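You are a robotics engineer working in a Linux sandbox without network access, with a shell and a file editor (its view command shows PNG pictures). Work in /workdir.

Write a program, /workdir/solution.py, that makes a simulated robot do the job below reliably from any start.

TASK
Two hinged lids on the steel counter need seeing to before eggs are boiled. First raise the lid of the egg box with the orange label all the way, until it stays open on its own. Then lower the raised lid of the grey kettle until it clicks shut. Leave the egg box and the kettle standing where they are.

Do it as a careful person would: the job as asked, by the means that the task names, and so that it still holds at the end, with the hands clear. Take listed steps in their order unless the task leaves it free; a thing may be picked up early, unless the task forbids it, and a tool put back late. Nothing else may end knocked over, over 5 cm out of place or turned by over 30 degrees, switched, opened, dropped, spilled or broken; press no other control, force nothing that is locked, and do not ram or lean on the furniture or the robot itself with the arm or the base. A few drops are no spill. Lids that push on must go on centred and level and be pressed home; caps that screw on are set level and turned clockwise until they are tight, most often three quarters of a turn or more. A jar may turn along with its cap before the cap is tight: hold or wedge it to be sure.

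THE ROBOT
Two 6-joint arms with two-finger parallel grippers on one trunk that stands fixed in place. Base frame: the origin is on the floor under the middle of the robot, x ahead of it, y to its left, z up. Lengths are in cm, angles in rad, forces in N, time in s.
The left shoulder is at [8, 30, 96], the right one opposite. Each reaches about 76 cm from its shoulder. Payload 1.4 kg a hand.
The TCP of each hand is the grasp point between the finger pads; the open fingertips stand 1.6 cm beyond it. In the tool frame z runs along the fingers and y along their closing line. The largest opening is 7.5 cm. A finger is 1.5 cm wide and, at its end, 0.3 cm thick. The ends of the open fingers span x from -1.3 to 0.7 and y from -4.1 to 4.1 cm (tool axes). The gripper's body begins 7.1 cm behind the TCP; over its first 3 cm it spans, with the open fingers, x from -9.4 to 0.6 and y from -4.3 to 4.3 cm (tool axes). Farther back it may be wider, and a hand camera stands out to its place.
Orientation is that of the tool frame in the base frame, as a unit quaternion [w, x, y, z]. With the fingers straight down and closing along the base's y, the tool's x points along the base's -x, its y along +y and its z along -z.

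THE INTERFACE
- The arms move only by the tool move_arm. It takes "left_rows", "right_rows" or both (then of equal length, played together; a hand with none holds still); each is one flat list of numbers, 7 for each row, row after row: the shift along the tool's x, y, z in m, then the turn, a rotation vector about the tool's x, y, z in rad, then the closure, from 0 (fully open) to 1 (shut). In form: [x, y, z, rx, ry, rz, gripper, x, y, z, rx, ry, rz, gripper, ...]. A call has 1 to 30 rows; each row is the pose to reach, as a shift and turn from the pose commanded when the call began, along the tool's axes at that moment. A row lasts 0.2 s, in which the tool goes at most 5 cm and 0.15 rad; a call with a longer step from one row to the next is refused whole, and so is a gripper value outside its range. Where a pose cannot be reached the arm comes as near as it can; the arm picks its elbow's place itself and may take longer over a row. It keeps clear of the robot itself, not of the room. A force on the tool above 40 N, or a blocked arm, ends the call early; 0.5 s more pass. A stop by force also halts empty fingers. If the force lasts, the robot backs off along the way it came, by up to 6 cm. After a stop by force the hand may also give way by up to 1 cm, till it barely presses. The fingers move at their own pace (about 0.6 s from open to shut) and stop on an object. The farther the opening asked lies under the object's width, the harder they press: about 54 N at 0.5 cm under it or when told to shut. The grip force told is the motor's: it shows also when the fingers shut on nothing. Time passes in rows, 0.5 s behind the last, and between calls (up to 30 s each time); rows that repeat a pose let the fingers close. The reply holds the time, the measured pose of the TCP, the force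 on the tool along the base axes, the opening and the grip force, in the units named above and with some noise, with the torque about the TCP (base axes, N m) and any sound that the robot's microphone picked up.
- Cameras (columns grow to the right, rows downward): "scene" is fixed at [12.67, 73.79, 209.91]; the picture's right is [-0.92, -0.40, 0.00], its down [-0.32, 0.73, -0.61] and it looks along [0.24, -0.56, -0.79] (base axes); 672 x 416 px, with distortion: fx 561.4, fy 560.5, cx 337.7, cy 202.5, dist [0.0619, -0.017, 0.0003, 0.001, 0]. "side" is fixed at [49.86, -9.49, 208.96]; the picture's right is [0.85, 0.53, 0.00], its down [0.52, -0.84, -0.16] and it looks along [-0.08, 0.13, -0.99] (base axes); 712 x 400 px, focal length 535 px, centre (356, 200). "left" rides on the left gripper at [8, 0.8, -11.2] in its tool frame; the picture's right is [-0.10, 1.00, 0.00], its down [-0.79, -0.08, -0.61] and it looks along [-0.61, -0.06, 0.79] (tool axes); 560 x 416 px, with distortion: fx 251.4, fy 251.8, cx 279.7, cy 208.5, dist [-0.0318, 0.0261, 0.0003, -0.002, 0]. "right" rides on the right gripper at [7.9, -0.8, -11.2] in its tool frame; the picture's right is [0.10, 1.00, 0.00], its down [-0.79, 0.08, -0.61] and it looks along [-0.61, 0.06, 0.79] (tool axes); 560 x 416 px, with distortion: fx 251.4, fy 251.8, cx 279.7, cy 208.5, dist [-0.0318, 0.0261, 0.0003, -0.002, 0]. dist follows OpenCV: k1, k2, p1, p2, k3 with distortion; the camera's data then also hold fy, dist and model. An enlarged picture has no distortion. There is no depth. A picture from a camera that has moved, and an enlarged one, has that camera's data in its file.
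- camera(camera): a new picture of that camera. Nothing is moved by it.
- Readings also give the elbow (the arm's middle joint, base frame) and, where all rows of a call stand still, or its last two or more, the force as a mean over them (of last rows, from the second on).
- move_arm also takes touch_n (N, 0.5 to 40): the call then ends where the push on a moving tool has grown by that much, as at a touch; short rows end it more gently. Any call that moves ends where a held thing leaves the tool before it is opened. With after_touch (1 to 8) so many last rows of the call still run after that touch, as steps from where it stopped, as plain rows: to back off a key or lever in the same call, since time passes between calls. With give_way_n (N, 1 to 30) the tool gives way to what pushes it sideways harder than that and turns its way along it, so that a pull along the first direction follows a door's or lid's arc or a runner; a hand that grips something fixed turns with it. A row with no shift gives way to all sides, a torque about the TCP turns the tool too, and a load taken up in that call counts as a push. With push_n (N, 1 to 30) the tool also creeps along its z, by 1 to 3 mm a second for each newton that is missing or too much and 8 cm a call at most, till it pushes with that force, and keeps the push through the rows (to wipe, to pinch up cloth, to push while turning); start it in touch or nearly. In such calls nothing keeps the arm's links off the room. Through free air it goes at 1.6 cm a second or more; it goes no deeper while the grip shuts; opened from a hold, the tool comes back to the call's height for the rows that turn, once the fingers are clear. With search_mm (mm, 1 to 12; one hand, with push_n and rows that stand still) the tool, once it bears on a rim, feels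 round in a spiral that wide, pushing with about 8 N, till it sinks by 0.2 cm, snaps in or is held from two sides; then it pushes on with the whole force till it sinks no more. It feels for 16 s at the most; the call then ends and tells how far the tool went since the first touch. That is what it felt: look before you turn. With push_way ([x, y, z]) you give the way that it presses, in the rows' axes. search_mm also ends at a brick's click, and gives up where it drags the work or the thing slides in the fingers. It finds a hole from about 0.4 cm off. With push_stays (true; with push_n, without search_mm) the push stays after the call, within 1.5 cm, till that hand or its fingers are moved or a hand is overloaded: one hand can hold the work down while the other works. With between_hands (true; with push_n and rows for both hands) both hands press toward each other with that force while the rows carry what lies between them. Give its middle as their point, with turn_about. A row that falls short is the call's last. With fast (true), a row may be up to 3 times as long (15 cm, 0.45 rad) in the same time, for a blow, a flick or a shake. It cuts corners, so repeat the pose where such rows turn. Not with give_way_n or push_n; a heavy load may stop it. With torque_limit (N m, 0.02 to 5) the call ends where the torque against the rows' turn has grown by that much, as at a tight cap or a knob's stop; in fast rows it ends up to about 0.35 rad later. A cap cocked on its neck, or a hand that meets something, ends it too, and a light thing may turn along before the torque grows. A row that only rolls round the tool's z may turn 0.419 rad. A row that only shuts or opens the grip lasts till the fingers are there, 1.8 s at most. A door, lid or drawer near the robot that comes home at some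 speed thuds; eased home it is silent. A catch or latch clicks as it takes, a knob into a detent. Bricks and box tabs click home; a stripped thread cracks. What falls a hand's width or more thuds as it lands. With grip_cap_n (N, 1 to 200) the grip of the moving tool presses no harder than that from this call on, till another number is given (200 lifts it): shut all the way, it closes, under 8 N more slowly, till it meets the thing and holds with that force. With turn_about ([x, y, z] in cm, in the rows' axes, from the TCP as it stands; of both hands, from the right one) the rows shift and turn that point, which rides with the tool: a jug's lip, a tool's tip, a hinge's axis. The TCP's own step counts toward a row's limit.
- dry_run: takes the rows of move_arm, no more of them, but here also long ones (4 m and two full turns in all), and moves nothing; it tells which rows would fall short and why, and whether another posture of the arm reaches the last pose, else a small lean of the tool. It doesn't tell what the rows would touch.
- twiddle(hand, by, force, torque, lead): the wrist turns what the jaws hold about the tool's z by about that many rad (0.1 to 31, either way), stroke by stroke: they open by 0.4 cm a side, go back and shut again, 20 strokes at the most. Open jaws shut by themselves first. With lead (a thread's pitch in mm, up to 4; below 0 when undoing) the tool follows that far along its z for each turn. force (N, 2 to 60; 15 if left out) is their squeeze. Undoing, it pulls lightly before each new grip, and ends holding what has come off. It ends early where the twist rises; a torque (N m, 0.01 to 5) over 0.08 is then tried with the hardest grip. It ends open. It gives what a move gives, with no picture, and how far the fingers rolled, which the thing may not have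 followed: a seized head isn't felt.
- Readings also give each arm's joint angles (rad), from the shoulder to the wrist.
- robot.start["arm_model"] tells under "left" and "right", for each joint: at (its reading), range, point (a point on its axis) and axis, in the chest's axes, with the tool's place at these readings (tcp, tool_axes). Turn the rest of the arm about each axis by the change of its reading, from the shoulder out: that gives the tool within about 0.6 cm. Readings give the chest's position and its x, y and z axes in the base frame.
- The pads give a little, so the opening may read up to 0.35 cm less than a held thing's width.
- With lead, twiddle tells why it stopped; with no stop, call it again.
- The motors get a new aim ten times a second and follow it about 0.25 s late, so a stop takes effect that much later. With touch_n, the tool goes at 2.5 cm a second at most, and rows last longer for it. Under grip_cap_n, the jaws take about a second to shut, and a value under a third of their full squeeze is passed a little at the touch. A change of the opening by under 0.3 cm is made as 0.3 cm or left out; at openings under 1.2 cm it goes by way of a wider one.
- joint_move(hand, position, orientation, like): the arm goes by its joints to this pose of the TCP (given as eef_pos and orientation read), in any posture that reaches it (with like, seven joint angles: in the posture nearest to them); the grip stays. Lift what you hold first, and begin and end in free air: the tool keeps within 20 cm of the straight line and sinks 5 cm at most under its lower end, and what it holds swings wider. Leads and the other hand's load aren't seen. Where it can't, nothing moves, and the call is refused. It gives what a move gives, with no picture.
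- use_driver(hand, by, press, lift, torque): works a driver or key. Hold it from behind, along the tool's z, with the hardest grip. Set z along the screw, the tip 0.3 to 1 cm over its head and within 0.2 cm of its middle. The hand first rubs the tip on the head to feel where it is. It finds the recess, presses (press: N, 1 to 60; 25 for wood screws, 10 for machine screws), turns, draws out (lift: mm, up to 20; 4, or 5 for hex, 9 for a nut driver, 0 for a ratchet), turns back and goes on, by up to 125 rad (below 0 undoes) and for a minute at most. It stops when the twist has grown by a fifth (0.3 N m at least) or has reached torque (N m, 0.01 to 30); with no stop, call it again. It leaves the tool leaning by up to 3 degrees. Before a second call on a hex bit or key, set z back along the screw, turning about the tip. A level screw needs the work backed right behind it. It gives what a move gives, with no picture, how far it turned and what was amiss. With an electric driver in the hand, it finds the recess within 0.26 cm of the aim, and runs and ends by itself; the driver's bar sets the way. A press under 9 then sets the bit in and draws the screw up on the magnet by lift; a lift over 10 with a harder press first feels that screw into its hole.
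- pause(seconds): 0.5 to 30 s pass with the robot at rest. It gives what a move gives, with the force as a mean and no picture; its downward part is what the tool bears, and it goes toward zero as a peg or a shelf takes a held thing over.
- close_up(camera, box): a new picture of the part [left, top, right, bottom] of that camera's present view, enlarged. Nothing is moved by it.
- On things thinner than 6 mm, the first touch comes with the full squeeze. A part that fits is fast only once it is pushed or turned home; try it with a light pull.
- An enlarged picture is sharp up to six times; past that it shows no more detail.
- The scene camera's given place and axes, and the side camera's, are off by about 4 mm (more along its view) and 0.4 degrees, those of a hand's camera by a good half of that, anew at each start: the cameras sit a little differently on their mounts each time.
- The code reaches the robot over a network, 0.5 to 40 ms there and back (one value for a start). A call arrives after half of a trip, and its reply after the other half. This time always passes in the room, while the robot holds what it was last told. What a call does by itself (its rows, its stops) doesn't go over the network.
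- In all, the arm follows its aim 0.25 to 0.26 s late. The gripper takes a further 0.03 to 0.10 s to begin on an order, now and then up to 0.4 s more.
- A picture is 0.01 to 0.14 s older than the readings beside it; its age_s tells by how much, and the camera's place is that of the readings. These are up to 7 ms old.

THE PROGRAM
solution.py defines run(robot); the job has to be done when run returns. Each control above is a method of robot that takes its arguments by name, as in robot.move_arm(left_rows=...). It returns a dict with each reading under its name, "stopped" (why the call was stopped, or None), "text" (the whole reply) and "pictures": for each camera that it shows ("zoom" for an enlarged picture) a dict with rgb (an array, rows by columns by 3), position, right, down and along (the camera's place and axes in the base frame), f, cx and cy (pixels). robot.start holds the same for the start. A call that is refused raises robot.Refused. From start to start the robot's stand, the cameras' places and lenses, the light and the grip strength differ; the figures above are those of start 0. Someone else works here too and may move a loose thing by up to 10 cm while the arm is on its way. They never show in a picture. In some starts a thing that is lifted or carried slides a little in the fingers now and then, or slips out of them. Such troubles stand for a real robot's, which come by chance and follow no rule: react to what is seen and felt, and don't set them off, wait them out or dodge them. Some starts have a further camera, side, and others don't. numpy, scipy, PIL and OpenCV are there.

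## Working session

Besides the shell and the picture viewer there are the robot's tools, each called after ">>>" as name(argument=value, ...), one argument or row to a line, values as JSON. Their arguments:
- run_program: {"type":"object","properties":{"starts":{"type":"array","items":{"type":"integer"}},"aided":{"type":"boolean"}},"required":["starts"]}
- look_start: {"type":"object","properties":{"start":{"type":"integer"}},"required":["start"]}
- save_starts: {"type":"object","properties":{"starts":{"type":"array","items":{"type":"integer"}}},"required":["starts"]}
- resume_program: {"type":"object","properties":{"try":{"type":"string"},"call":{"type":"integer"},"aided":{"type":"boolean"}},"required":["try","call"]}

Start 0 reads:
time_s: 0.0
left_eef_pos: [30.32, 30.01, 103.2]
left_orientation: [-0.008, 0.005, 1.0, 0.003]
left_contact_force: [0.6, -0.2, 0.2]
left_wrist_torque: [-0.03, 0.0, -0.02]
left_grip_width: 7.49
left_grasp_force: 0.0
left_joint angles: [0.005, 0.089, 0.0, 1.527, 1.541, 1.578, -0.005]
left_elbow: [10.3, 30.0, 122.3]
right_eef_pos: [23.72, -46.33, 103.46]
right_orientation: [0.001, 0.001, 1.0, -0.005]
right_contact_force: [0.8, 0.4, 0.6]
right_wrist_torque: [0.0, 0.0, 0.0]
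right_grip_width: 7.49
right_grasp_force: 0.0
right_joint angles: [-0.632, 0.023, 0.0, 1.583, 1.527, 1.58, -0.63]
right_elbow: [8.11, -31.49, 122.4]
chest position: [0.0, -0.01, 96.0]
chest axes: [[1.0, 0.0, 0.0], [0.0, 1.0, 0.0], [0.0, 0.0, 1.0]]
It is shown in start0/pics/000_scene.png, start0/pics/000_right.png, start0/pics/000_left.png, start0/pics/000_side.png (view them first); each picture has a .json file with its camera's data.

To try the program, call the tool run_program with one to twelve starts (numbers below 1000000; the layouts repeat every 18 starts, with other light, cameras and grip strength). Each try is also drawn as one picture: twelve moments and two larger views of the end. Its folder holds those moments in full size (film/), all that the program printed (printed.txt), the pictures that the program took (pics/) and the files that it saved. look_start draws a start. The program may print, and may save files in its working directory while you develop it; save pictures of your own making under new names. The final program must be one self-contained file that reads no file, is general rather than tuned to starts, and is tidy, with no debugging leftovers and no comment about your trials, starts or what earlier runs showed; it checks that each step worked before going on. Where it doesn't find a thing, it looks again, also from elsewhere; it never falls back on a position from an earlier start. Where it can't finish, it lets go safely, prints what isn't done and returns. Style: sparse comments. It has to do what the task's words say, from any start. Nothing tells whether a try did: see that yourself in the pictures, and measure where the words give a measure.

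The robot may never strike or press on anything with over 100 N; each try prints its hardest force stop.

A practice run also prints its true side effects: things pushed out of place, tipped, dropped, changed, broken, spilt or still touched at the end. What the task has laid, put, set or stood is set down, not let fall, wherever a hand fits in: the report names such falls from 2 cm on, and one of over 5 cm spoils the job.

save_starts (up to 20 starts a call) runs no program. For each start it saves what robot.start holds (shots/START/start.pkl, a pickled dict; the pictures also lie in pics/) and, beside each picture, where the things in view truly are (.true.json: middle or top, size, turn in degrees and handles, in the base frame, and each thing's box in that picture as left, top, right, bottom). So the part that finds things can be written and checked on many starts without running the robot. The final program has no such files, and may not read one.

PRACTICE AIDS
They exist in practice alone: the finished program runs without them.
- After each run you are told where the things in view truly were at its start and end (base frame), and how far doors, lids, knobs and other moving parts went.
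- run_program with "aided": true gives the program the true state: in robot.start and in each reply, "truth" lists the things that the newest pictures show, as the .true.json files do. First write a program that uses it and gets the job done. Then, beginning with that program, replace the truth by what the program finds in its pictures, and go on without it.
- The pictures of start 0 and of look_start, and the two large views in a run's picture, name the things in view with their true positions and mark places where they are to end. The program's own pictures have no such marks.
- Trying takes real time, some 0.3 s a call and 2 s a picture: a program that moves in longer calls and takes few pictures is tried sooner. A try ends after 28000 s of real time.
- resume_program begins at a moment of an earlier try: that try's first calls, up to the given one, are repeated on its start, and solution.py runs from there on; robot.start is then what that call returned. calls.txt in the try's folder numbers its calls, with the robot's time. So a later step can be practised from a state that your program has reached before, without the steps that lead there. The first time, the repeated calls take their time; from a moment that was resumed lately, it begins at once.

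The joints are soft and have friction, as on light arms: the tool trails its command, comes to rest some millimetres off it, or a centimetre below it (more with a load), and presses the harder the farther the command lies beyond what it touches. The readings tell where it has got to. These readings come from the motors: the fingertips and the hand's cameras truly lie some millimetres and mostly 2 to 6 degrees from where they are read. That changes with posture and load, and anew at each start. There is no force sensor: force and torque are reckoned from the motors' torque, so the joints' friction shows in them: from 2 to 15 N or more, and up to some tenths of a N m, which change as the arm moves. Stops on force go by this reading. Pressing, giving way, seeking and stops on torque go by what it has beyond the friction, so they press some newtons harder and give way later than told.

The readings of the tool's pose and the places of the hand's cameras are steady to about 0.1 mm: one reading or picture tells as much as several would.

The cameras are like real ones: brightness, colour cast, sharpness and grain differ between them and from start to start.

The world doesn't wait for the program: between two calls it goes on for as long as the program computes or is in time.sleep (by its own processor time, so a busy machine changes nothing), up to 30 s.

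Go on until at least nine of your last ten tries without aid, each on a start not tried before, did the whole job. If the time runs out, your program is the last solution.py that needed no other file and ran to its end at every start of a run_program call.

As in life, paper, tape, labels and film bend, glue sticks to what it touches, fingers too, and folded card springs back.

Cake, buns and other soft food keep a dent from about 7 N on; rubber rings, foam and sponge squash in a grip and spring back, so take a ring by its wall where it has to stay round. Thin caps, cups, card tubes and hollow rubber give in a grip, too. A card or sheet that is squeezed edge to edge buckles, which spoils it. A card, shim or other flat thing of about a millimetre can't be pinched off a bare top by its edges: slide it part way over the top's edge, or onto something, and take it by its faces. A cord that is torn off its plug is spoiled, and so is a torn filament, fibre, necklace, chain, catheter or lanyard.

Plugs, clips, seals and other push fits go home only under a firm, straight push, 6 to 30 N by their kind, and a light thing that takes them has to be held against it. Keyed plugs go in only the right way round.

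```bash
cd /workdir; ls -laR . | head -50; cat start0/pics/*.json; nproc; free -g; python3 -c "import numpy, scipy, cv2, PIL; print(numpy.__version__, scipy.__version__, cv2.__version__, PIL.__version__)"; python3 --version; pip list 2>/dev/null
```

```text
.:
total 16
drwxr-xr-x  4 agent agent 4096 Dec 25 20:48 .
drwxr-xr-x 22 root  root  4096 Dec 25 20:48 ..
drwxr-xr-x  2 agent agent 4096 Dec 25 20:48 pics
drwxr-xr-x  3 agent agent 4096 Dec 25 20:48 start0

./pics:
total 8
drwxr-xr-x 2 agent agent 4096 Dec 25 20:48 .
drwxr-xr-x 4 agent agent 4096 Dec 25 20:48 ..

./start0:
total 12
drwxr-xr-x 3 agent agent 4096 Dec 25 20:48 .
drwxr-xr-x 4 agent agent 4096 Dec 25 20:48 ..
drwxr-xr-x 2 agent agent 4096 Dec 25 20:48 pics

./start0/pics:
total 1420
drwxr-xr-x 2 agent agent   4096 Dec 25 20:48 .
drwxr-xr-x 3 agent agent   4096 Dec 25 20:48 ..
-rw-r--r-- 1 agent agent    275 Jan  1  1970 000_left.json
-rw-r--r-- 1 agent agent 321011 Jan  1  1970 000_left.png
-rw-r--r-- 1 agent agent    275 Jan  1  1970 000_right.json
-rw-r--r-- 1 agent agent 320797 Jan  1  1970 000_right.png
-rw-r--r-- 1 agent agent    272 Jan  1  1970 000_scene.json
-rw-r--r-- 1 agent agent 379979 Jan  1  1970 000_scene.png
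-rw-r--r-- 1 agent agent    195 Jan  1  1970 000_side.json
-rw-r--r-- 1 agent agent 400519 Jan  1  1970 000_side.png
{"position": [22.55, 30.83, 114.56], "right": [0.1074, 0.9942, 0.0039], "down": [0.7954, -0.0882, 0.5997], "along": [0.5966, -0.0613, -0.8002], "f": 251.4, "cx": 279.7, "cy": 208.5, "fy": 251.8, "dist": [-0.0318, 0.0261, 0.0003, -0.002, 0], "model": "radial", "age_s": 0.078}{"position": [15.8, -47.03, 114.76], "right": [-0.0958, 0.9953, -0.0129], "down": [0.7865, 0.0836, 0.6118], "along": [0.6101, 0.0485, -0.7908], "f": 251.4, "cx": 279.7, "cy": 208.5, "fy": 251.8, "dist": [-0.0318, 0.0261, 0.0003, -0.002, 0], "model": "radial", "age_s": 0.092}{"position": [12.67, 73.79, 209.91], "right": [-0.9153, -0.4029, 0.0], "down": [-0.3198, 0.7266, -0.6081], "along": [0.245, -0.5565, -0.7939], "f": 561.4, "cx": 337.7, "cy": 202.5, "fy": 560.5, "dist": [0.0619, -0.017, 0.0003, 0.001, 0], "model": "radial", "age_s": 0.092}{"position": [49.86, -9.49, 208.96], "right": [0.8493, 0.5279, 0.0], "down": [0.5213, -0.8386, -0.1584], "along": [-0.0836, 0.1345, -0.9874], "f": 534.9, "cx": 356.0, "cy": 200.0, "age_s": 0.067}2
               total        used        free      shared  buff/cache   available
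Mem:               3           0           3           0           0           3
Swap:              0           0           0
2.3.5 1.16.1 4.12.0 12.3.0
Python 3.13.15
```

View /workdir/start0/pics/000_scene.png

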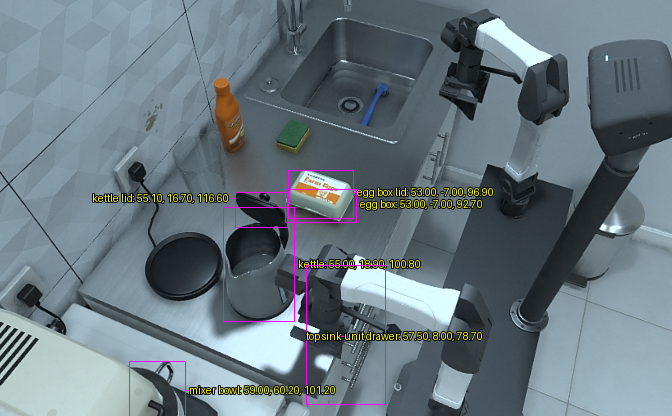

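View /workdir/start0/pics/000_side.png

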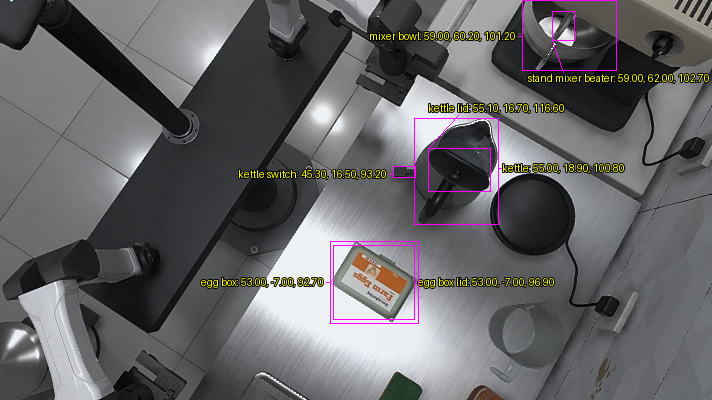

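View /workdir/start0/pics/000_left.png

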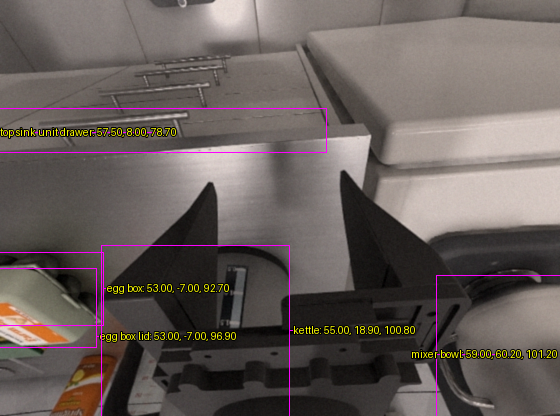

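View /workdir/start0/pics/000_right.png

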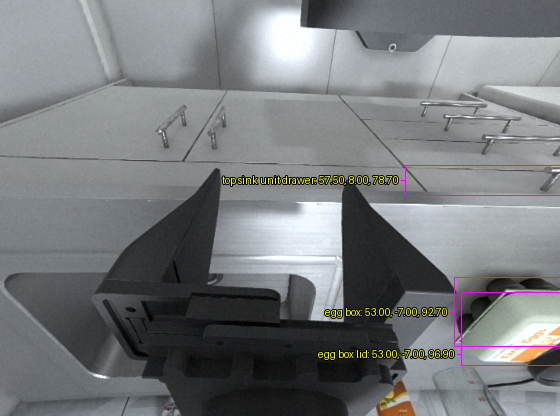

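>>> save_starts(
  starts=[0,1,2,3,4,5,6,7,8,9,10,11,12,13,14,15,16,17],
)

```text
shots/0: start.pkl, pics/000_scene.true.json, pics/000_right.true.json, pics/000_left.true.json, pics/000_side.true.json
shots/1: start.pkl, pics/000_scene.true.json, pics/000_right.true.json, pics/000_left.true.json, pics/000_side.true.json
shots/2: start.pkl, pics/000_scene.true.json, pics/000_right.true.json, pics/000_left.true.json, pics/000_side.true.json
shots/3: start.pkl, pics/000_scene.true.json, pics/000_right.true.json, pics/000_left.true.json, pics/000_side.true.json
shots/4: start.pkl, pics/000_scene.true.json, pics/000_right.true.json, pics/000_left.true.json, pics/000_side.true.json
shots/5: start.pkl, pics/000_scene.true.json, pics/000_right.true.json, pics/000_left.true.json, pics/000_side.true.json
shots/6: start.pkl, pics/000_scene.true.json, pics/000_right.true.json, pics/000_left.true.json, pics/000_side.true.json
shots/7: start.pkl, pics/000_scene.true.json, pics/000_right.true.json, pics/000_left.true.json, pics/000_side.true.json
shots/8: start.pkl, pics/000_scene.true.json, pics/000_right.true.json, pics/000_left.true.json, pics/000_side.true.json
shots/9: start.pkl, pics/000_scene.true.json, pics/000_right.true.json, pics/000_left.true.json, pics/000_side.true.json
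shots/10: start.pkl, pics/000_scene.true.json, pics/000_right.true.json, pics/000_left.true.json, pics/000_side.true.json
shots/11: start.pkl, pics/000_scene.true.json, pics/000_right.true.json, pics/000_left.true.json, pics/000_side.true.json
shots/12: start.pkl, pics/000_scene.true.json, pics/000_right.true.json, pics/000_left.true.json, pics/000_side.true.json
shots/13: start.pkl, pics/000_scene.true.json, pics/000_right.true.json, pics/000_left.true.json, pics/000_side.true.json
shots/14: start.pkl, pics/000_scene.true.json, pics/000_right.true.json, pics/000_left.true.json, pics/000_side.true.json
shots/15: start.pkl, pics/000_scene.true.json, pics/000_right.true.json, pics/000_left.true.json, pics/000_side.true.json
shots/16: start.pkl, pics/000_scene.true.json, pics/000_right.true.json, pics/000_left.true.json, pics/000_side.true.json
shots/17: start.pkl, pics/000_scene.true.json, pics/000_right.true.json, pics/000_left.true.json, pics/000_side.true.json
```

```bash
cd /workdir; ls shots/0 shots/0/pics; cat shots/0/pics/000_scene.true.json; echo; cat shots/0/pics/000_side.true.json; python3 -c "
import pickle
d=pickle.load(open('shots/0/start.pkl','rb'))
for k,v in d.items():
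    if k!='pictures': print(k,':',v)
for k,v in d['pictures'].items(): print(k,{a:(b if a!='rgb' else b.shape) for a,b in v.items()})
"
```

```text
shots/0:
pics
start.pkl

shots/0/pics:
000_left.json
000_left.png
000_left.true.json
000_right.json
000_right.png
000_right.true.json
000_scene.json
000_scene.png
000_scene.true.json
000_side.json
000_side.png
000_side.true.json
{"time_s": 0.0, "things": [{"name": "egg box lid", "centre": [53.0, -7.0, 96.9], "handles": [[53.0, -1.4, 95.0]], "moves": "turns", "axis": [1.0, 0.0, 0.0], "pivot": [53.0, -12.3, 94.5], "now": -0.0, "shut_open": [0.0, 150.0], "box": [288, 170, 353, 218]}, {"name": "kettle lid", "centre": [55.1, 16.7, 116.6], "handles": [[55.0, 14.6, 118.6]], "moves": "turns", "axis": [1.0, 0.0, 0.0], "pivot": [55.0, 15.8, 110.9], "now": 81.8, "shut_open": [0.0, 82.0], "box": [235, 192, 287, 227]}, {"name": "kettle switch", "centre": [45.3, 16.5, 93.2], "handles": [[44.9, 16.2, 93.6]], "moves": "turns", "axis": [0.5, -0.87, 0.0], "pivot": [48.7, 18.4, 93.2], "now": 0.0, "shut_open": [0.0, 14.0]}, {"name": "kettle", "centre": [55.0, 18.9, 100.8], "size": [21.9, 15.6, 19.6], "yaw": -90.0, "tilt": 0, "foot_top_z": [91.0, 110.6], "handles": [[55.0, 9.5, 102.3]], "box": [223, 207, 294, 321]}, {"name": "top sink unit drawer", "centre": [57.5, 8.0, 78.7], "handles": [[33.0, 8.0, 80.5]], "moves": "slides", "axis": [-1.0, 0.0, 0.0], "now": 0.0, "shut_open": [0.0, 47.5], "box": [306, 265, 385, 404]}, {"name": "mixer bowl", "centre": [59.0, 60.2, 101.2], "size": [23.7, 20.0, 15.0], "yaw": -90.0, "tilt": 0, "foot_top_z": [93.6, 108.7], "handles": [[59.0, 49.0, 103.6]], "box": [129, 361, 185, 418]}, {"name": "stand mixer beater", "centre": [59.0, 62.0, 102.7], "moves": "turns", "axis": [0.0, 0.0, 1.0], "pivot": [59.0, 62.0, 108.4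], "now": 0.0, "shut_open": [0.0, 180.0]}, {"name": "egg box", "centre": [53.0, -7.0, 92.7], "size": [15.6, 10.6, 3.4], "yaw": -180.0, "tilt": 0, "foot_top_z": [91.0, 94.4], "box": [285, 189, 356, 222]}]}
{"time_s": 0.0, "things": [{"name": "egg box lid", "centre": [53.0, -7.0, 96.9], "handles": [[53.0, -1.4, 95.0]], "moves": "turns", "axis": [1.0, 0.0, 0.0], "pivot": [53.0, -12.3, 94.5], "now": -0.0, "shut_open": [0.0, 150.0], "box": [333, 245, 414, 319]}, {"name": "kettle lid", "centre": [55.1, 16.7, 116.6], "handles": [[55.0, 14.6, 118.6]], "moves": "turns", "axis": [1.0, 0.0, 0.0], "pivot": [55.0, 15.8, 110.9], "now": 81.8, "shut_open": [0.0, 82.0], "box": [428, 148, 490, 191]}, {"name": "kettle switch", "centre": [45.3, 16.5, 93.2], "handles": [[44.9, 16.2, 93.6]], "moves": "turns", "axis": [0.5, -0.87, 0.0], "pivot": [48.7, 18.4, 93.2], "now": 0.0, "shut_open": [0.0, 14.0], "box": [393, 166, 415, 177]}, {"name": "kettle", "centre": [55.0, 18.9, 100.8], "size": [21.9, 15.6, 19.6], "yaw": -90.0, "tilt": 0, "foot_top_z": [91.0, 110.6], "handles": [[55.0, 9.5, 102.3]], "box": [414, 118, 498, 224]}, {"name": "top sink unit drawer", "centre": [57.5, 8.0, 78.7], "handles": [[33.0, 8.0, 80.5]], "moves": "slides", "axis": [-1.0, 0.0, 0.0], "now": 0.0, "shut_open": [0.0, 47.5]}, {"name": "mixer bowl", "centre": [59.0, 60.2, 101.2], "size": [23.7, 20.0, 15.0], "yaw": -90.0, "tilt": 0, "foot_top_z": [93.6, 108.7], "handles": [[59.0, 49.0, 103.6]], "box": [522, 0, 616, 70]}, {"name": "stand mixer beater", "centre": [59.0, 62.0, 102.7], "moves": "turns", "axis": [0.0, 0.0, 1.0], "pivot": [59.0, 62.0, 108.4], "now": 0.0, "shut_open": [0.0, 180.0], "box": [552, 11, 574, 40]}, {"name": "egg box", "centre": [53.0, -7.0, 92.7], "size": [15.6, 10.6, 3.4], "yaw": -180.0, "tilt": 0, "foot_top_z":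 [91.0, 94.4], "box": [330, 241, 418, 323]}]}stopped : None
text : time_s: 0.0
left_eef_pos: [30.32, 30.01, 103.2]
left_orientation: [-0.008, 0.005, 1.0, 0.003]
left_contact_force: [0.6, -0.2, 0.2]
left_wrist_torque: [-0.03, 0.0, -0.02]
left_grip_width: 7.49
left_grasp_force: 0.0
left_joint angles: [0.005, 0.089, 0.0, 1.527, 1.541, 1.578, -0.005]
left_elbow: [10.3, 30.0, 122.3]
right_eef_pos: [23.72, -46.33, 103.46]
right_orientation: [0.001, 0.001, 1.0, -0.005]
right_contact_force: [0.8, 0.4, 0.6]
right_wrist_torque: [0.0, 0.0, 0.0]
right_grip_width: 7.49
right_grasp_force: 0.0
right_joint angles: [-0.632, 0.023, 0.0, 1.583, 1.527, 1.58, -0.63]
right_elbow: [8.11, -31.49, 122.4]
chest position: [0.0, -0.01, 96.0]
chest axes: [[1.0, 0.0, 0.0], [0.0, 1.0, 0.0], [0.0, 0.0, 1.0]]
time_s : 0.0
left_eef_pos : [30.32, 30.01, 103.2]
left_orientation : [-0.008, 0.005, 1.0, 0.003]
left_contact_force : [0.6, -0.2, 0.2]
left_wrist_torque : [-0.03, 0.0, -0.02]
left_grip_width : 7.49
left_grasp_force : 0.0
left_joint angles : [0.005, 0.089, 0.0, 1.527, 1.541, 1.578, -0.005]
left_elbow : [10.3, 30.0, 122.3]
right_eef_pos : [23.72, -46.33, 103.46]
right_orientation : [0.001, 0.001, 1.0, -0.005]
right_contact_force : [0.8, 0.4, 0.6]
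right_wrist_torque : [0.0, 0.0, 0.0]
right_grip_width : 7.49
right_grasp_force : 0.0
right_joint angles : [-0.632, 0.023, 0.0, 1.583, 1.527, 1.58, -0.63]
right_elbow : [8.11, -31.49, 122.4]
chest position : [0.0, -0.01, 96.0]
chest axes : [[1.0, 0.0, 0.0], [0.0, 1.0, 0.0], [0.0, 0.0, 1.0]]
arm_model : {'left': {'at': [0.00559, 0.08849, 0.0, 1.52786, 1.54025, 1.57813, -0.00454], 'range': [[-2.58309, 3.01942], [-1.53589, 2.05949], [0.0, 0.0], [0.03491, 3.05433], [-1.53589, 1.53589], [0.03491, 3.10669], [-2.05949, 2.05949]], 'point': [[6.0, 30.0, -4.09], [8.0, 29.99, 0.0], [8.0, 29.99, 0.0], [10.34, 29.97, 26.3], [35.08, 29.83, 31.17], [38.92, 29.81, 23.71], [34.92, 29.86, 20.24]], 'axis': [[0.0, 0.0, -1.0], [0.0056, 1.0, 0.0], [0.0, 0.0, 0.0], [0.0056, 1.0, 0.0], [0.0056, 1.0, 0.0], [0.9999, -0.0056, -0.0151], [0.0151, -0.0074, 0.9999]], 'slides': [False, False, False, False, False, False, False], 'tcp': [30.32, 30.0, 7.21], 'tool_axes': [[-0.9998, 0.0102, 0.0151], [0.0103, 0.9999, 0.0072], [-0.0151, 0.0074, -0.9999]]}, 'right': {'at': [-0.63233, 0.02321, 0.0, 1.58371, 1.52716, 1.57882, -0.63024], 'range': [[-2.58309, 3.01942], [-1.53589, 2.05949], [0.0, 0.0], [0.03491, 3.05433], [-1.53589, 1.53589], [0.03491, 3.10669], [-2.05949, 2.05949]], 'point': [[6.0, -30.0, -4.09], [7.61, -31.18, 0.0], [7.61, -31.18, 0.0], [8.11, -31.54, 26.39], [28.04, -46.14, 31.5], [31.27, -48.51, 24.13], [28.08, -46.22, 20.57]], 'axis': [[0.0, 0.0, 1.0], [0.591, 0.8067, 0.0], [0.0, 0.0, 0.0], [0.591, 0.8067, 0.0], [0.591, 0.8067, 0.0], [-0.8066, 0.591, -0.0074], [0.0012, -0.0109, -0.9999]], 'slides': [False, False, False, False, False, False, False], 'tcp': [23.7, -46.35, 7.47], 'tool_axes': [[-1.0, 0.0022, -0.0013], [0.0022, 0.9999, -0.0109], [0.0012, -0.0109, -0.9999]]}}
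scene {'position': array([ 12.67,  73.79, 209.91]), 'right': array([-0.9153, -0.4029,  0.    ]), 'down': array([-0.3198,  0.7266, -0.6081]), 'along': array([ 0.245 , -0.5565, -0.7939]), 'f': 561.4, 'cx': 337.7, 'cy': 202.5, 'fy': 560.5, 'dist': array([ 0.0619, -0.017 ,  0.0003,  0.001 ,  0.    ]), 'model': 'radial', 'age_s': 0.092, 'rgb': (416, 672, 3)}
right {'position': array([ 15.8 , -47.03, 114.76]), 'right': array([-0.0958,  0.9953, -0.0129]), 'down': array([0.7865, 0.0836, 0.6118]), 'along': array([ 0.6101,  0.0485, -0.7908]), 'f': 251.4, 'cx': 279.7, 'cy': 208.5, 'fy': 251.8, 'dist': array([-0.0318,  0.0261,  0.0003, -0.002 ,  0.    ]), 'model': 'radial', 'age_s': 0.092, 'rgb': (416, 560, 3)}
left {'position': array([ 22.55,  30.83, 114.56]), 'right': array([0.1074, 0.9942, 0.0039]), 'down': array([ 0.7954, -0.0882,  0.5997]), 'along': array([ 0.5966, -0.0613, -0.8002]), 'f': 251.4, 'cx': 279.7, 'cy': 208.5, 'fy': 251.8, 'dist': array([-0.0318,  0.0261,  0.0003, -0.002 ,  0.    ]), 'model': 'radial', 'age_s': 0.078, 'rgb': (416, 560, 3)}
side {'position': array([ 49.86,  -9.49, 208.96]), 'right': array([0.8493, 0.5279, 0.    ]), 'down': array([ 0.5213, -0.8386, -0.1584]), 'along': array([-0.0836,  0.1345, -0.9874]), 'f': 534.9, 'cx': 356.0, 'cy': 200.0, 'age_s': 0.067, 'rgb': (400, 712, 3)}
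```

```bash
cd /workdir; mkdir -p dev; cat > dev/summ.py <<'E'
import pickle,json,glob,sys,os
import numpy as np
from PIL import Image
for s in map(int,sys.argv[1:]):
    d=pickle.load(open(f'shots/{s}/start.pkl','rb'))
    th={}
    for f in glob.glob(f'shots/{s}/pics/*.true.json'):
        for t in json.load(open(f))['things']: th[t['name']]=t
    print('==',s,list(d['pictures']),d['left_eef_pos'],d['right_eef_pos'],d['chest position'], 'scene',d['pictures']['scene']['position'],d['pictures']['scene']['f'],d['pictures']['scene']['rgb'].shape)
    for n,t in th.items():
        if 'egg' in n or 'kettle' in n:
            print('   ',{k:v for k,v in t.items() if k not in('box','moves','tilt')})
    print('    others',[n for n in th if not('egg' in n or 'kettle' in n)])
E
python3 dev/summ.py $(seq 0 17)
```

```text
== 0 ['scene', 'right', 'left', 'side'] [30.32, 30.01, 103.2] [23.72, -46.33, 103.46] [0.0, -0.01, 96.0] scene [ 12.67  73.79 209.91] 561.4 (416, 672, 3)
    {'name': 'egg box lid', 'centre': [53.0, -7.0, 96.9], 'handles': [[53.0, -1.4, 95.0]], 'axis': [1.0, 0.0, 0.0], 'pivot': [53.0, -12.3, 94.5], 'now': -0.0, 'shut_open': [0.0, 150.0]}
    {'name': 'kettle lid', 'centre': [55.1, 16.7, 116.6], 'handles': [[55.0, 14.6, 118.6]], 'axis': [1.0, 0.0, 0.0], 'pivot': [55.0, 15.8, 110.9], 'now': 81.8, 'shut_open': [0.0, 82.0]}
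    {'name': 'kettle switch', 'centre': [45.3, 16.5, 93.2], 'handles': [[44.9, 16.2, 93.6]], 'axis': [0.5, -0.87, 0.0], 'pivot': [48.7, 18.4, 93.2], 'now': 0.0, 'shut_open': [0.0, 14.0]}
    {'name': 'kettle', 'centre': [55.0, 18.9, 100.8], 'size': [21.9, 15.6, 19.6], 'yaw': -90.0, 'foot_top_z': [91.0, 110.6], 'handles': [[55.0, 9.5, 102.3]]}
    {'name': 'egg box', 'centre': [53.0, -7.0, 92.7], 'size': [15.6, 10.6, 3.4], 'yaw': -180.0, 'foot_top_z': [91.0, 94.4]}
    others ['top sink unit drawer', 'mixer bowl', 'stand mixer beater']
== 1 ['scene', 'right', 'left', 'side'] [30.62, 29.79, 88.51] [30.59, -30.04, 88.45] [-0.01, 0.01, 96.01] scene [  3.88 -41.87 181.85] 524.0 (416, 672, 3)
    {'name': 'egg box lid', 'centre': [58.0, -17.0, 96.9], 'handles': [[58.0, -11.4, 95.0]], 'axis': [1.0, 0.0, 0.0], 'pivot': [58.0, -22.3, 94.5], 'now': -0.0, 'shut_open': [0.0, 150.0]}
    {'name': 'kettle lid', 'centre': [60.1, 6.7, 116.6], 'handles': [[60.0, 4.6, 118.6]], 'axis': [1.0, 0.0, 0.0], 'pivot': [60.0, 5.8, 110.9], 'now': 81.8, 'shut_open': [0.0, 82.0]}
    {'name': 'egg box', 'centre': [58.0, -17.0, 92.7], 'size': [15.6, 10.6, 3.4], 'yaw': -180.0, 'foot_top_z': [91.0, 94.4]}
    {'name': 'kettle switch', 'centre': [50.3, 6.5, 93.2], 'handles': [[49.9, 6.2, 93.6]], 'axis': [0.5, -0.87, 0.0], 'pivot': [53.7, 8.4, 93.2], 'now': 0.0, 'shut_open': [0.0, 14.0]}
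    {'name': 'kettle', 'centre': [60.0, 8.9, 100.8], 'size': [21.9, 15.6, 19.6], 'yaw': -90.0, 'foot_top_z': [91.0, 110.6], 'handles': [[60.0, -0.5, 102.3]]}
    others ['mixer bowl', 'stand mixer beater', 'top sink unit drawer', 'sponge']
== 2 ['scene', 'right', 'left', 'side'] [30.53, 30.03, 103.22] [24.3, -46.71, 103.37] [-0.0, 0.01, 95.99] scene [ 16.42  54.68 179.06] 448.5 (416, 672, 3)
    {'name': 'egg box lid', 'centre': [53.0, -17.0, 96.9], 'handles': [[53.0, -11.4, 95.0]], 'axis': [1.0, 0.0, 0.0], 'pivot': [53.0, -22.3, 94.5], 'now': -0.0, 'shut_open': [0.0, 150.0]}
    {'name': 'kettle lid', 'centre': [55.1, 6.7, 116.6], 'handles': [[55.0, 4.6, 118.6]], 'axis': [1.0, 0.0, 0.0], 'pivot': [55.0, 5.8, 110.9], 'now': 81.8, 'shut_open': [0.0, 82.0]}
    {'name': 'kettle switch', 'centre': [45.3, 6.5, 93.2], 'handles': [[44.9, 6.2, 93.6]], 'axis': [0.5, -0.87, 0.0], 'pivot': [48.7, 8.4, 93.2], 'now': 0.0, 'shut_open': [0.0, 14.0]}
    {'name': 'kettle', 'centre': [55.0, 8.9, 100.8], 'size': [21.9, 15.6, 19.6], 'yaw': -90.0, 'foot_top_z': [91.0, 110.6], 'handles': [[55.0, -0.5, 102.3]]}
    {'name': 'egg box', 'centre': [53.0, -17.0, 92.7], 'size': [15.6, 10.6, 3.4], 'yaw': -180.0, 'foot_top_z': [91.0, 94.4]}
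    others ['mixer bowl', 'stand mixer beater']
== 3 ['scene', 'right', 'left', 'side'] [30.3, 29.88, 103.08] [23.71, -46.25, 103.41] [0.0, -0.01, 96.0] scene [ 10.98  76.49 206.9 ] 561.4 (416, 672, 3)
    {'name': 'egg box lid', 'centre': [53.0, -7.0, 96.9], 'handles': [[53.0, -1.4, 95.0]], 'axis': [1.0, 0.0, 0.0], 'pivot': [53.0, -12.3, 94.5], 'now': -0.0, 'shut_open': [0.0, 150.0]}
    {'name': 'kettle lid', 'centre': [55.1, 16.7, 116.6], 'handles': [[55.0, 14.6, 118.6]], 'axis': [1.0, 0.0, 0.0], 'pivot': [55.0, 15.8, 110.9], 'now': 81.8, 'shut_open': [0.0, 82.0]}
    {'name': 'kettle switch', 'centre': [45.3, 16.5, 93.2], 'handles': [[44.9, 16.2, 93.6]], 'axis': [0.5, -0.87, 0.0], 'pivot': [48.7, 18.4, 93.2], 'now': 0.0, 'shut_open': [0.0, 14.0]}
    {'name': 'kettle', 'centre': [55.0, 18.9, 100.8], 'size': [21.9, 15.6, 19.6], 'yaw': -90.0, 'foot_top_z': [91.0, 110.6], 'handles': [[55.0, 9.5, 102.3]]}
    {'name': 'egg box', 'centre': [53.0, -7.0, 92.7], 'size': [15.6, 10.6, 3.4], 'yaw': -180.0, 'foot_top_z': [91.0, 94.4]}
    others ['top sink unit drawer', 'mixer bowl']
== 4 ['scene', 'right', 'left', 'side'] [30.59, 30.19, 88.45] [30.64, -30.21, 88.42] [-0.01, 0.0, 96.0] scene [  9.69 -38.84 187.06] 503.7 (416, 672, 3)
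    {'name': 'egg box lid', 'centre': [58.0, -17.0, 96.9], 'handles': [[58.0, -11.4, 95.0]], 'axis': [1.0, 0.0, 0.0], 'pivot': [58.0, -22.3, 94.5], 'now': -0.0, 'shut_open': [0.0, 150.0]}
    {'name': 'kettle lid', 'centre': [60.1, 6.7, 116.6], 'handles': [[60.0, 4.6, 118.6]], 'axis': [1.0, 0.0, 0.0], 'pivot': [60.0, 5.8, 110.9], 'now': 81.8, 'shut_open': [0.0, 82.0]}
    {'name': 'egg', 'centre': [52.9, -14.5, 94.1], 'size': [4.2, 4.2, 5.5], 'yaw': 60.0, 'foot_top_z': [91.4, 96.9]}
    {'name': 'egg box', 'centre': [58.0, -17.0, 92.7], 'size': [15.6, 10.6, 3.4], 'yaw': -180.0, 'foot_top_z': [91.0, 94.4]}
    {'name': 'kettle switch', 'centre': [50.3, 6.5, 93.2], 'handles': [[49.9, 6.2, 93.6]], 'axis': [0.5, -0.87, 0.0], 'pivot': [53.7, 8.4, 93.2], 'now': 0.0, 'shut_open': [0.0, 14.0]}
    {'name': 'kettle', 'centre': [60.0, 8.9, 100.8], 'size': [21.9, 15.6, 19.6], 'yaw': -90.0, 'foot_top_z': [91.0, 110.6], 'handles': [[60.0, -0.5, 102.3]]}
    others ['mixer bowl', 'stand mixer beater', 'top sink unit drawer', 'sponge']
== 5 ['scene', 'right', 'left', 'side'] [30.56, 30.0, 103.32] [23.64, -45.88, 103.36] [-0.0, 0.01, 95.98] scene [-20.69 -62.67 215.4 ] 540.3 (416, 672, 3)
    {'name': 'egg box lid', 'centre': [53.0, -17.0, 96.9], 'handles': [[53.0, -11.4, 95.0]], 'axis': [1.0, 0.0, 0.0], 'pivot': [53.0, -22.3, 94.5], 'now': -0.0, 'shut_open': [0.0, 150.0]}
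    {'name': 'kettle lid', 'centre': [55.1, 6.7, 116.6], 'handles': [[55.0, 4.6, 118.6]], 'axis': [1.0, 0.0, 0.0], 'pivot': [55.0, 5.8, 110.9], 'now': 81.8, 'shut_open': [0.0, 82.0]}
    {'name': 'kettle switch', 'centre': [45.3, 6.5, 93.2], 'handles': [[44.9, 6.2, 93.6]], 'axis': [0.5, -0.87, 0.0], 'pivot': [48.7, 8.4, 93.2], 'now': 0.0, 'shut_open': [0.0, 14.0]}
    {'name': 'kettle', 'centre': [55.0, 8.9, 100.8], 'size': [21.9, 15.6, 19.6], 'yaw': -90.0, 'foot_top_z': [91.0, 110.6], 'handles': [[55.0, -0.5, 102.3]]}
    {'name': 'egg box', 'centre': [53.0, -17.0, 92.7], 'size': [15.6, 10.6, 3.4], 'yaw': -180.0, 'foot_top_z': [91.0, 94.4]}
    others ['mixer bowl', 'stand mixer beater']
== 6 ['scene', 'right', 'left', 'side'] [30.55, 30.02, 103.32] [23.76, -46.07, 103.36] [0.01, -0.02, 95.99] scene [ 83.48 -34.87 193.74] 557.3 (416, 672, 3)
    {'name': 'egg box lid', 'centre': [53.0, -7.0, 96.9], 'handles': [[53.0, -1.4, 95.0]], 'axis': [1.0, 0.0, 0.0], 'pivot': [53.0, -12.3, 94.5], 'now': -0.0, 'shut_open': [0.0, 150.0]}
    {'name': 'kettle lid', 'centre': [55.1, 16.7, 116.6], 'handles': [[55.0, 14.6, 118.6]], 'axis': [1.0, 0.0, 0.0], 'pivot': [55.0, 15.8, 110.9], 'now': 81.8, 'shut_open': [0.0, 82.0]}
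    {'name': 'kettle switch', 'centre': [45.3, 16.5, 93.2], 'handles': [[44.9, 16.2, 93.6]], 'axis': [0.5, -0.87, 0.0], 'pivot': [48.7, 18.4, 93.2], 'now': 0.0, 'shut_open': [0.0, 14.0]}
    {'name': 'kettle', 'centre': [55.0, 18.9, 100.8], 'size': [21.9, 15.6, 19.6], 'yaw': -90.0, 'foot_top_z': [91.0, 110.6], 'handles': [[55.0, 9.5, 102.3]]}
    {'name': 'egg box', 'centre': [53.0, -7.0, 92.7], 'size': [15.6, 10.6, 3.4], 'yaw': -180.0, 'foot_top_z': [91.0, 94.4]}
    others ['top sink unit drawer', 'mixer bowl', 'stand mixer beater']
== 7 ['scene', 'right', 'left', 'side'] [30.62, 30.26, 88.47] [30.25, -30.0, 88.44] [-0.0, -0.01, 96.01] scene [-19.22  76.62 188.2 ] 549.3 (416, 672, 3)
    {'name': 'egg box lid', 'centre': [58.0, -17.0, 96.9], 'handles': [[58.0, -11.4, 95.0]], 'axis': [1.0, 0.0, 0.0], 'pivot': [58.0, -22.3, 94.5], 'now': -0.0, 'shut_open': [0.0, 150.0]}
    {'name': 'kettle lid', 'centre': [60.1, 6.7, 116.6], 'handles': [[60.0, 4.6, 118.6]], 'axis': [1.0, 0.0, 0.0], 'pivot': [60.0, 5.8, 110.9], 'now': 81.8, 'shut_open': [0.0, 82.0]}
    {'name': 'egg', 'centre': [52.9, -14.5, 94.1], 'size': [4.2, 4.2, 5.5], 'yaw': 60.0, 'foot_top_z': [91.4, 96.9]}
    {'name': 'egg box', 'centre': [58.0, -17.0, 92.7], 'size': [15.6, 10.6, 3.4], 'yaw': -180.0, 'foot_top_z': [91.0, 94.4]}
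    {'name': 'kettle switch', 'centre': [50.3, 6.5, 93.2], 'handles': [[49.9, 6.2, 93.6]], 'axis': [0.5, -0.87, 0.0], 'pivot': [53.7, 8.4, 93.2], 'now': 0.0, 'shut_open': [0.0, 14.0]}
    {'name': 'kettle', 'centre': [60.0, 8.9, 100.8], 'size': [21.9, 15.6, 19.6], 'yaw': -90.0, 'foot_top_z': [91.0, 110.6], 'handles': [[60.0, -0.5, 102.3]]}
    others ['mixer bowl', 'stand mixer beater', 'top sink unit drawer']
== 8 ['scene', 'right', 'left', 'side'] [30.62, 29.8, 103.31] [23.71, -46.35, 103.48] [0.0, 0.0, 96.01] scene [  8.33  85.42 195.95] 561.4 (416, 672, 3)
    {'name': 'egg box lid', 'centre': [53.0, -17.0, 96.9], 'handles': [[53.0, -11.4, 95.0]], 'axis': [1.0, 0.0, 0.0], 'pivot': [53.0, -22.3, 94.5], 'now': -0.0, 'shut_open': [0.0, 150.0]}
    {'name': 'kettle lid', 'centre': [55.1, 6.7, 116.6], 'handles': [[55.0, 4.6, 118.6]], 'axis': [1.0, 0.0, 0.0], 'pivot': [55.0, 5.8, 110.9], 'now': 81.8, 'shut_open': [0.0, 82.0]}
    {'name': 'kettle switch', 'centre': [45.3, 6.5, 93.2], 'handles': [[44.9, 6.2, 93.6]], 'axis': [0.5, -0.87, 0.0], 'pivot': [48.7, 8.4, 93.2], 'now': 0.0, 'shut_open': [0.0, 14.0]}
    {'name': 'kettle', 'centre': [55.0, 8.9, 100.8], 'size': [21.9, 15.6, 19.6], 'yaw': -90.0, 'foot_top_z': [91.0, 110.6], 'handles': [[55.0, -0.5, 102.3]]}
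    {'name': 'egg box', 'centre': [53.0, -17.0, 92.7], 'size': [15.6, 10.6, 3.4], 'yaw': -180.0, 'foot_top_z': [91.0, 94.4]}
    others ['mixer bowl', 'stand mixer beater']
== 9 ['scene', 'right', 'left', 'side'] [30.57, 30.16, 103.36] [23.66, -46.4, 103.48] [0.02, -0.01, 95.99] scene [ 17.64  55.73 178.97] 483.3 (416, 672, 3)
    {'name': 'egg box lid', 'centre': [53.0, -7.0, 96.9], 'handles': [[53.0, -1.4, 95.0]], 'axis': [1.0, 0.0, 0.0], 'pivot': [53.0, -12.3, 94.5], 'now': -0.0, 'shut_open': [0.0, 150.0]}
    {'name': 'kettle lid', 'centre': [55.1, 16.7, 116.6], 'handles': [[55.0, 14.6, 118.6]], 'axis': [1.0, 0.0, 0.0], 'pivot': [55.0, 15.8, 110.9], 'now': 81.8, 'shut_open': [0.0, 82.0]}
    {'name': 'kettle switch', 'centre': [45.3, 16.5, 93.2], 'handles': [[44.9, 16.2, 93.6]], 'axis': [0.5, -0.87, 0.0], 'pivot': [48.7, 18.4, 93.2], 'now': 0.0, 'shut_open': [0.0, 14.0]}
    {'name': 'kettle', 'centre': [55.0, 18.9, 100.8], 'size': [21.9, 15.6, 19.6], 'yaw': -90.0, 'foot_top_z': [91.0, 110.6], 'handles': [[55.0, 9.5, 102.3]]}
    {'name': 'egg box', 'centre': [53.0, -7.0, 92.7], 'size': [15.6, 10.6, 3.4], 'yaw': -180.0, 'foot_top_z': [91.0, 94.4]}
    others ['mixer bowl', 'top sink unit drawer', 'stand mixer beater']
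== 10 ['scene', 'right', 'left', 'side'] [30.5, 29.98, 88.49] [30.57, -30.01, 88.44] [-0.0, -0.01, 96.01] scene [  6.63  84.17 197.44] 561.4 (416, 672, 3)
    {'name': 'egg box lid', 'centre': [58.0, -17.0, 96.9], 'handles': [[58.0, -11.4, 95.0]], 'axis': [1.0, 0.0, 0.0], 'pivot': [58.0, -22.3, 94.5], 'now': -0.0, 'shut_open': [0.0, 150.0]}
    {'name': 'kettle lid', 'centre': [60.1, 6.7, 116.6], 'handles': [[60.0, 4.6, 118.6]], 'axis': [1.0, 0.0, 0.0], 'pivot': [60.0, 5.8, 110.9], 'now': 81.8, 'shut_open': [0.0, 82.0]}
    {'name': 'egg box', 'centre': [58.0, -17.0, 92.7], 'size': [15.6, 10.6, 3.4], 'yaw': -180.0, 'foot_top_z': [91.0, 94.4]}
    {'name': 'kettle switch', 'centre': [50.3, 6.5, 93.2], 'handles': [[49.9, 6.2, 93.6]], 'axis': [0.5, -0.87, 0.0], 'pivot': [53.7, 8.4, 93.2], 'now': 0.0, 'shut_open': [0.0, 14.0]}
    {'name': 'kettle', 'centre': [60.0, 8.9, 100.8], 'size': [21.9, 15.6, 19.6], 'yaw': -90.0, 'foot_top_z': [91.0, 110.6], 'handles': [[60.0, -0.5, 102.3]]}
    others ['mixer bowl', 'stand mixer beater', 'top sink unit drawer', 'sponge']
== 11 ['scene', 'right', 'left', 'side'] [30.92, 30.15, 103.31] [23.66, -46.28, 103.43] [0.02, 0.0, 95.99] scene [ 12.61  55.71 177.22] 448.9 (416, 672, 3)
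    {'name': 'egg box lid', 'centre': [53.0, -17.0, 96.9], 'handles': [[53.0, -11.4, 95.0]], 'axis': [1.0, 0.0, 0.0], 'pivot': [53.0, -22.3, 94.5], 'now': -0.0, 'shut_open': [0.0, 150.0]}
    {'name': 'kettle lid', 'centre': [55.1, 6.7, 116.6], 'handles': [[55.0, 4.6, 118.6]], 'axis': [1.0, 0.0, 0.0], 'pivot': [55.0, 5.8, 110.9], 'now': 81.8, 'shut_open': [0.0, 82.0]}
    {'name': 'kettle switch', 'centre': [45.3, 6.5, 93.2], 'handles': [[44.9, 6.2, 93.6]], 'axis': [0.5, -0.87, 0.0], 'pivot': [48.7, 8.4, 93.2], 'now': 0.0, 'shut_open': [0.0, 14.0]}
    {'name': 'kettle', 'centre': [55.0, 8.9, 100.8], 'size': [21.9, 15.6, 19.6], 'yaw': -90.0, 'foot_top_z': [91.0, 110.6], 'handles': [[55.0, -0.5, 102.3]]}
    {'name': 'egg box', 'centre': [53.0, -17.0, 92.7], 'size': [15.6, 10.6, 3.4], 'yaw': -180.0, 'foot_top_z': [91.0, 94.4]}
    others ['mixer bowl', 'stand mixer beater', 'stand mixer head']
== 12 ['scene', 'right', 'left', 'side'] [30.58, 30.24, 88.43] [30.55, -30.18, 88.4] [-0.0, -0.0, 96.0] scene [ 37.98  67.93 172.15] 561.4 (416, 672, 3)
    {'name': 'egg box lid', 'centre': [58.0, -17.0, 96.9], 'handles': [[58.0, -11.4, 95.0]], 'axis': [1.0, 0.0, 0.0], 'pivot': [58.0, -22.3, 94.5], 'now': -0.0, 'shut_open': [0.0, 150.0]}
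    {'name': 'kettle lid', 'centre': [60.1, 6.7, 116.6], 'handles': [[60.0, 4.6, 118.6]], 'axis': [1.0, 0.0, 0.0], 'pivot': [60.0, 5.8, 110.9], 'now': 81.8, 'shut_open': [0.0, 82.0]}
    {'name': 'egg', 'centre': [52.9, -14.5, 94.1], 'size': [4.2, 4.2, 5.5], 'yaw': 60.0, 'foot_top_z': [91.4, 96.9]}
    {'name': 'egg box', 'centre': [58.0, -17.0, 92.7], 'size': [15.6, 10.6, 3.4], 'yaw': -180.0, 'foot_top_z': [91.0, 94.4]}
    {'name': 'kettle switch', 'centre': [50.3, 6.5, 93.2], 'handles': [[49.9, 6.2, 93.6]], 'axis': [0.5, -0.87, 0.0], 'pivot': [53.7, 8.4, 93.2], 'now': 0.0, 'shut_open': [0.0, 14.0]}
    {'name': 'kettle', 'centre': [60.0, 8.9, 100.8], 'size': [21.9, 15.6, 19.6], 'yaw': -90.0, 'foot_top_z': [91.0, 110.6], 'handles': [[60.0, -0.5, 102.3]]}
    others ['mixer bowl', 'stand mixer beater', 'top sink unit drawer', 'sponge']
== 13 ['scene', 'right', 'left', 'side'] [30.57, 29.97, 103.33] [23.79, -46.22, 103.43] [-0.0, -0.01, 96.01] scene [ -3.76  66.73 209.72] 561.4 (416, 672, 3)
    {'name': 'egg box lid', 'centre': [53.0, -17.0, 96.9], 'handles': [[53.0, -11.4, 95.0]], 'axis': [1.0, 0.0, 0.0], 'pivot': [53.0, -22.3, 94.5], 'now': -0.0, 'shut_open': [0.0, 150.0]}
    {'name': 'kettle lid', 'centre': [55.1, 6.7, 116.6], 'handles': [[55.0, 4.6, 118.6]], 'axis': [1.0, 0.0, 0.0], 'pivot': [55.0, 5.8, 110.9], 'now': 81.8, 'shut_open': [0.0, 82.0]}
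    {'name': 'kettle switch', 'centre': [45.3, 6.5, 93.2], 'handles': [[44.9, 6.2, 93.6]], 'axis': [0.5, -0.87, 0.0], 'pivot': [48.7, 8.4, 93.2], 'now': 0.0, 'shut_open': [0.0, 14.0]}
    {'name': 'kettle', 'centre': [55.0, 8.9, 100.8], 'size': [21.9, 15.6, 19.6], 'yaw': -90.0, 'foot_top_z': [91.0, 110.6], 'handles': [[55.0, -0.5, 102.3]]}
    {'name': 'egg box', 'centre': [53.0, -17.0, 92.7], 'size': [15.6, 10.6, 3.4], 'yaw': -180.0, 'foot_top_z': [91.0, 94.4]}
    others ['mixer bowl', 'stand mixer beater']
== 14 ['scene', 'right', 'left', 'side'] [30.65, 30.03, 103.2] [23.67, -46.41, 103.48] [-0.01, -0.01, 96.01] scene [ 23.33  68.28 164.09] 434.2 (416, 672, 3)
    {'name': 'egg box lid', 'centre': [53.0, -17.0, 96.9], 'handles': [[53.0, -11.4, 95.0]], 'axis': [1.0, 0.0, 0.0], 'pivot': [53.0, -22.3, 94.5], 'now': -0.0, 'shut_open': [0.0, 150.0]}
    {'name': 'kettle lid', 'centre': [55.1, 6.7, 116.6], 'handles': [[55.0, 4.6, 118.6]], 'axis': [1.0, 0.0, 0.0], 'pivot': [55.0, 5.8, 110.9], 'now': 81.8, 'shut_open': [0.0, 82.0]}
    {'name': 'kettle switch', 'centre': [45.3, 6.5, 93.2], 'handles': [[44.9, 6.2, 93.6]], 'axis': [0.5, -0.87, 0.0], 'pivot': [48.7, 8.4, 93.2], 'now': 0.0, 'shut_open': [0.0, 14.0]}
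    {'name': 'kettle', 'centre': [55.0, 8.9, 100.8], 'size': [21.9, 15.6, 19.6], 'yaw': -90.0, 'foot_top_z': [91.0, 110.6], 'handles': [[55.0, -0.5, 102.3]]}
    {'name': 'egg box', 'centre': [53.0, -17.0, 92.7], 'size': [15.6, 10.6, 3.4], 'yaw': -180.0, 'foot_top_z': [91.0, 94.4]}
    others ['mixer bowl', 'stand mixer beater']
== 15 ['scene', 'right', 'left', 'side'] [30.72, 30.03, 103.28] [23.66, -46.37, 103.45] [0.0, -0.02, 96.01] scene [-14.96 113.64 216.8 ] 561.4 (416, 672, 3)
    {'name': 'egg box lid', 'centre': [53.0, -17.0, 96.9], 'handles': [[53.0, -11.4, 95.0]], 'axis': [1.0, 0.0, 0.0], 'pivot': [53.0, -22.3, 94.5], 'now': -0.0, 'shut_open': [0.0, 150.0]}
    {'name': 'kettle lid', 'centre': [55.1, 6.7, 116.6], 'handles': [[55.0, 4.6, 118.6]], 'axis': [1.0, 0.0, 0.0], 'pivot': [55.0, 5.8, 110.9], 'now': 81.8, 'shut_open': [0.0, 82.0]}
    {'name': 'kettle switch', 'centre': [45.3, 6.5, 93.2], 'handles': [[44.9, 6.2, 93.6]], 'axis': [0.5, -0.87, 0.0], 'pivot': [48.7, 8.4, 93.2], 'now': 0.0, 'shut_open': [0.0, 14.0]}
    {'name': 'kettle', 'centre': [55.0, 8.9, 100.8], 'size': [21.9, 15.6, 19.6], 'yaw': -90.0, 'foot_top_z': [91.0, 110.6], 'handles': [[55.0, -0.5, 102.3]]}
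    {'name': 'egg box', 'centre': [53.0, -17.0, 92.7], 'size': [15.6, 10.6, 3.4], 'yaw': -180.0, 'foot_top_z': [91.0, 94.4]}
    others ['mixer bowl', 'stand mixer beater', 'stand mixer head']
== 16 ['scene', 'right', 'left', 'side'] [30.63, 30.21, 103.34] [23.82, -46.02, 103.4] [-0.01, 0.01, 95.99] scene [ 67.5   44.72 187.2 ] 561.4 (416, 672, 3)
    {'name': 'egg box lid', 'centre': [53.0, -17.0, 96.9], 'handles': [[53.0, -11.4, 95.0]], 'axis': [1.0, 0.0, 0.0], 'pivot': [53.0, -22.3, 94.5], 'now': -0.0, 'shut_open': [0.0, 150.0]}
    {'name': 'kettle lid', 'centre': [55.1, 6.7, 116.6], 'handles': [[55.0, 4.6, 118.6]], 'axis': [1.0, 0.0, 0.0], 'pivot': [55.0, 5.8, 110.9], 'now': 81.8, 'shut_open': [0.0, 82.0]}
    {'name': 'kettle switch', 'centre': [45.3, 6.5, 93.2], 'handles': [[44.9, 6.2, 93.6]], 'axis': [0.5, -0.87, 0.0], 'pivot': [48.7, 8.4, 93.2], 'now': 0.0, 'shut_open': [0.0, 14.0]}
    {'name': 'kettle', 'centre': [55.0, 8.9, 100.8], 'size': [21.9, 15.6, 19.6], 'yaw': -90.0, 'foot_top_z': [91.0, 110.6], 'handles': [[55.0, -0.5, 102.3]]}
    {'name': 'egg box', 'centre': [53.0, -17.0, 92.7], 'size': [15.6, 10.6, 3.4], 'yaw': -180.0, 'foot_top_z': [91.0, 94.4]}
    others ['mixer bowl', 'stand mixer beater', 'stand mixer head']
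== 17 ['scene', 'right', 'left', 'side'] [30.55, 29.98, 103.31] [23.68, -46.35, 103.49] [0.01, 0.01, 96.0] scene [ -5.36  46.26 175.23] 454.3 (416, 672, 3)
    {'name': 'egg box lid', 'centre': [53.0, -17.0, 96.9], 'handles': [[53.0, -11.4, 95.0]], 'axis': [1.0, 0.0, 0.0], 'pivot': [53.0, -22.3, 94.5], 'now': -0.0, 'shut_open': [0.0, 150.0]}
    {'name': 'kettle lid', 'centre': [55.1, 6.7, 116.6], 'handles': [[55.0, 4.6, 118.6]], 'axis': [1.0, 0.0, 0.0], 'pivot': [55.0, 5.8, 110.9], 'now': 81.8, 'shut_open': [0.0, 82.0]}
    {'name': 'kettle switch', 'centre': [45.3, 6.5, 93.2], 'handles': [[44.9, 6.2, 93.6]], 'axis': [0.5, -0.87, 0.0], 'pivot': [48.7, 8.4, 93.2], 'now': 0.0, 'shut_open': [0.0, 14.0]}
    {'name': 'kettle', 'centre': [55.0, 8.9, 100.8], 'size': [21.9, 15.6, 19.6], 'yaw': -90.0, 'foot_top_z': [91.0, 110.6], 'handles': [[55.0, -0.5, 102.3]]}
    {'name': 'egg box', 'centre': [53.0, -17.0, 92.7], 'size': [15.6, 10.6, 3.4], 'yaw': -180.0, 'foot_top_z': [91.0, 94.4]}
    others ['mixer bowl', 'stand mixer beater']
```

```bash
cd /workdir; cat > dev/mont.py <<'E'
import pickle,sys
from PIL import Image,ImageDraw
out=sys.argv[1];cam=sys.argv[2];ss=list(map(int,sys.argv[3:]))
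ims=[]
for s in ss:
    d=pickle.load(open(f'shots/{s}/start.pkl','rb'))
    if cam in d['pictures']:
        im=Image.fromarray(d['pictures'][cam]['rgb']);ImageDraw.Draw(im).text((4,4),str(s),fill=(255,0,0));ims.append(im)
W=max(i.width for i in ims);H=max(i.height for i in ims)
M=Image.new('RGB',(W*2,H*((len(ims)+1)//2)))
for k,i in enumerate(ims):M.paste(i,((k%2)*W,(k//2)*H))
M.save(out)
E
python3 dev/mont.py dev/m0.png scene 0 1 2 3 4 5;python3 dev/mont.py dev/m1.png scene 6 7 8 9 10 11;python3 dev/mont.py dev/m2.png scene 12 13 14 15 16 17
```

```text
(no output)
```

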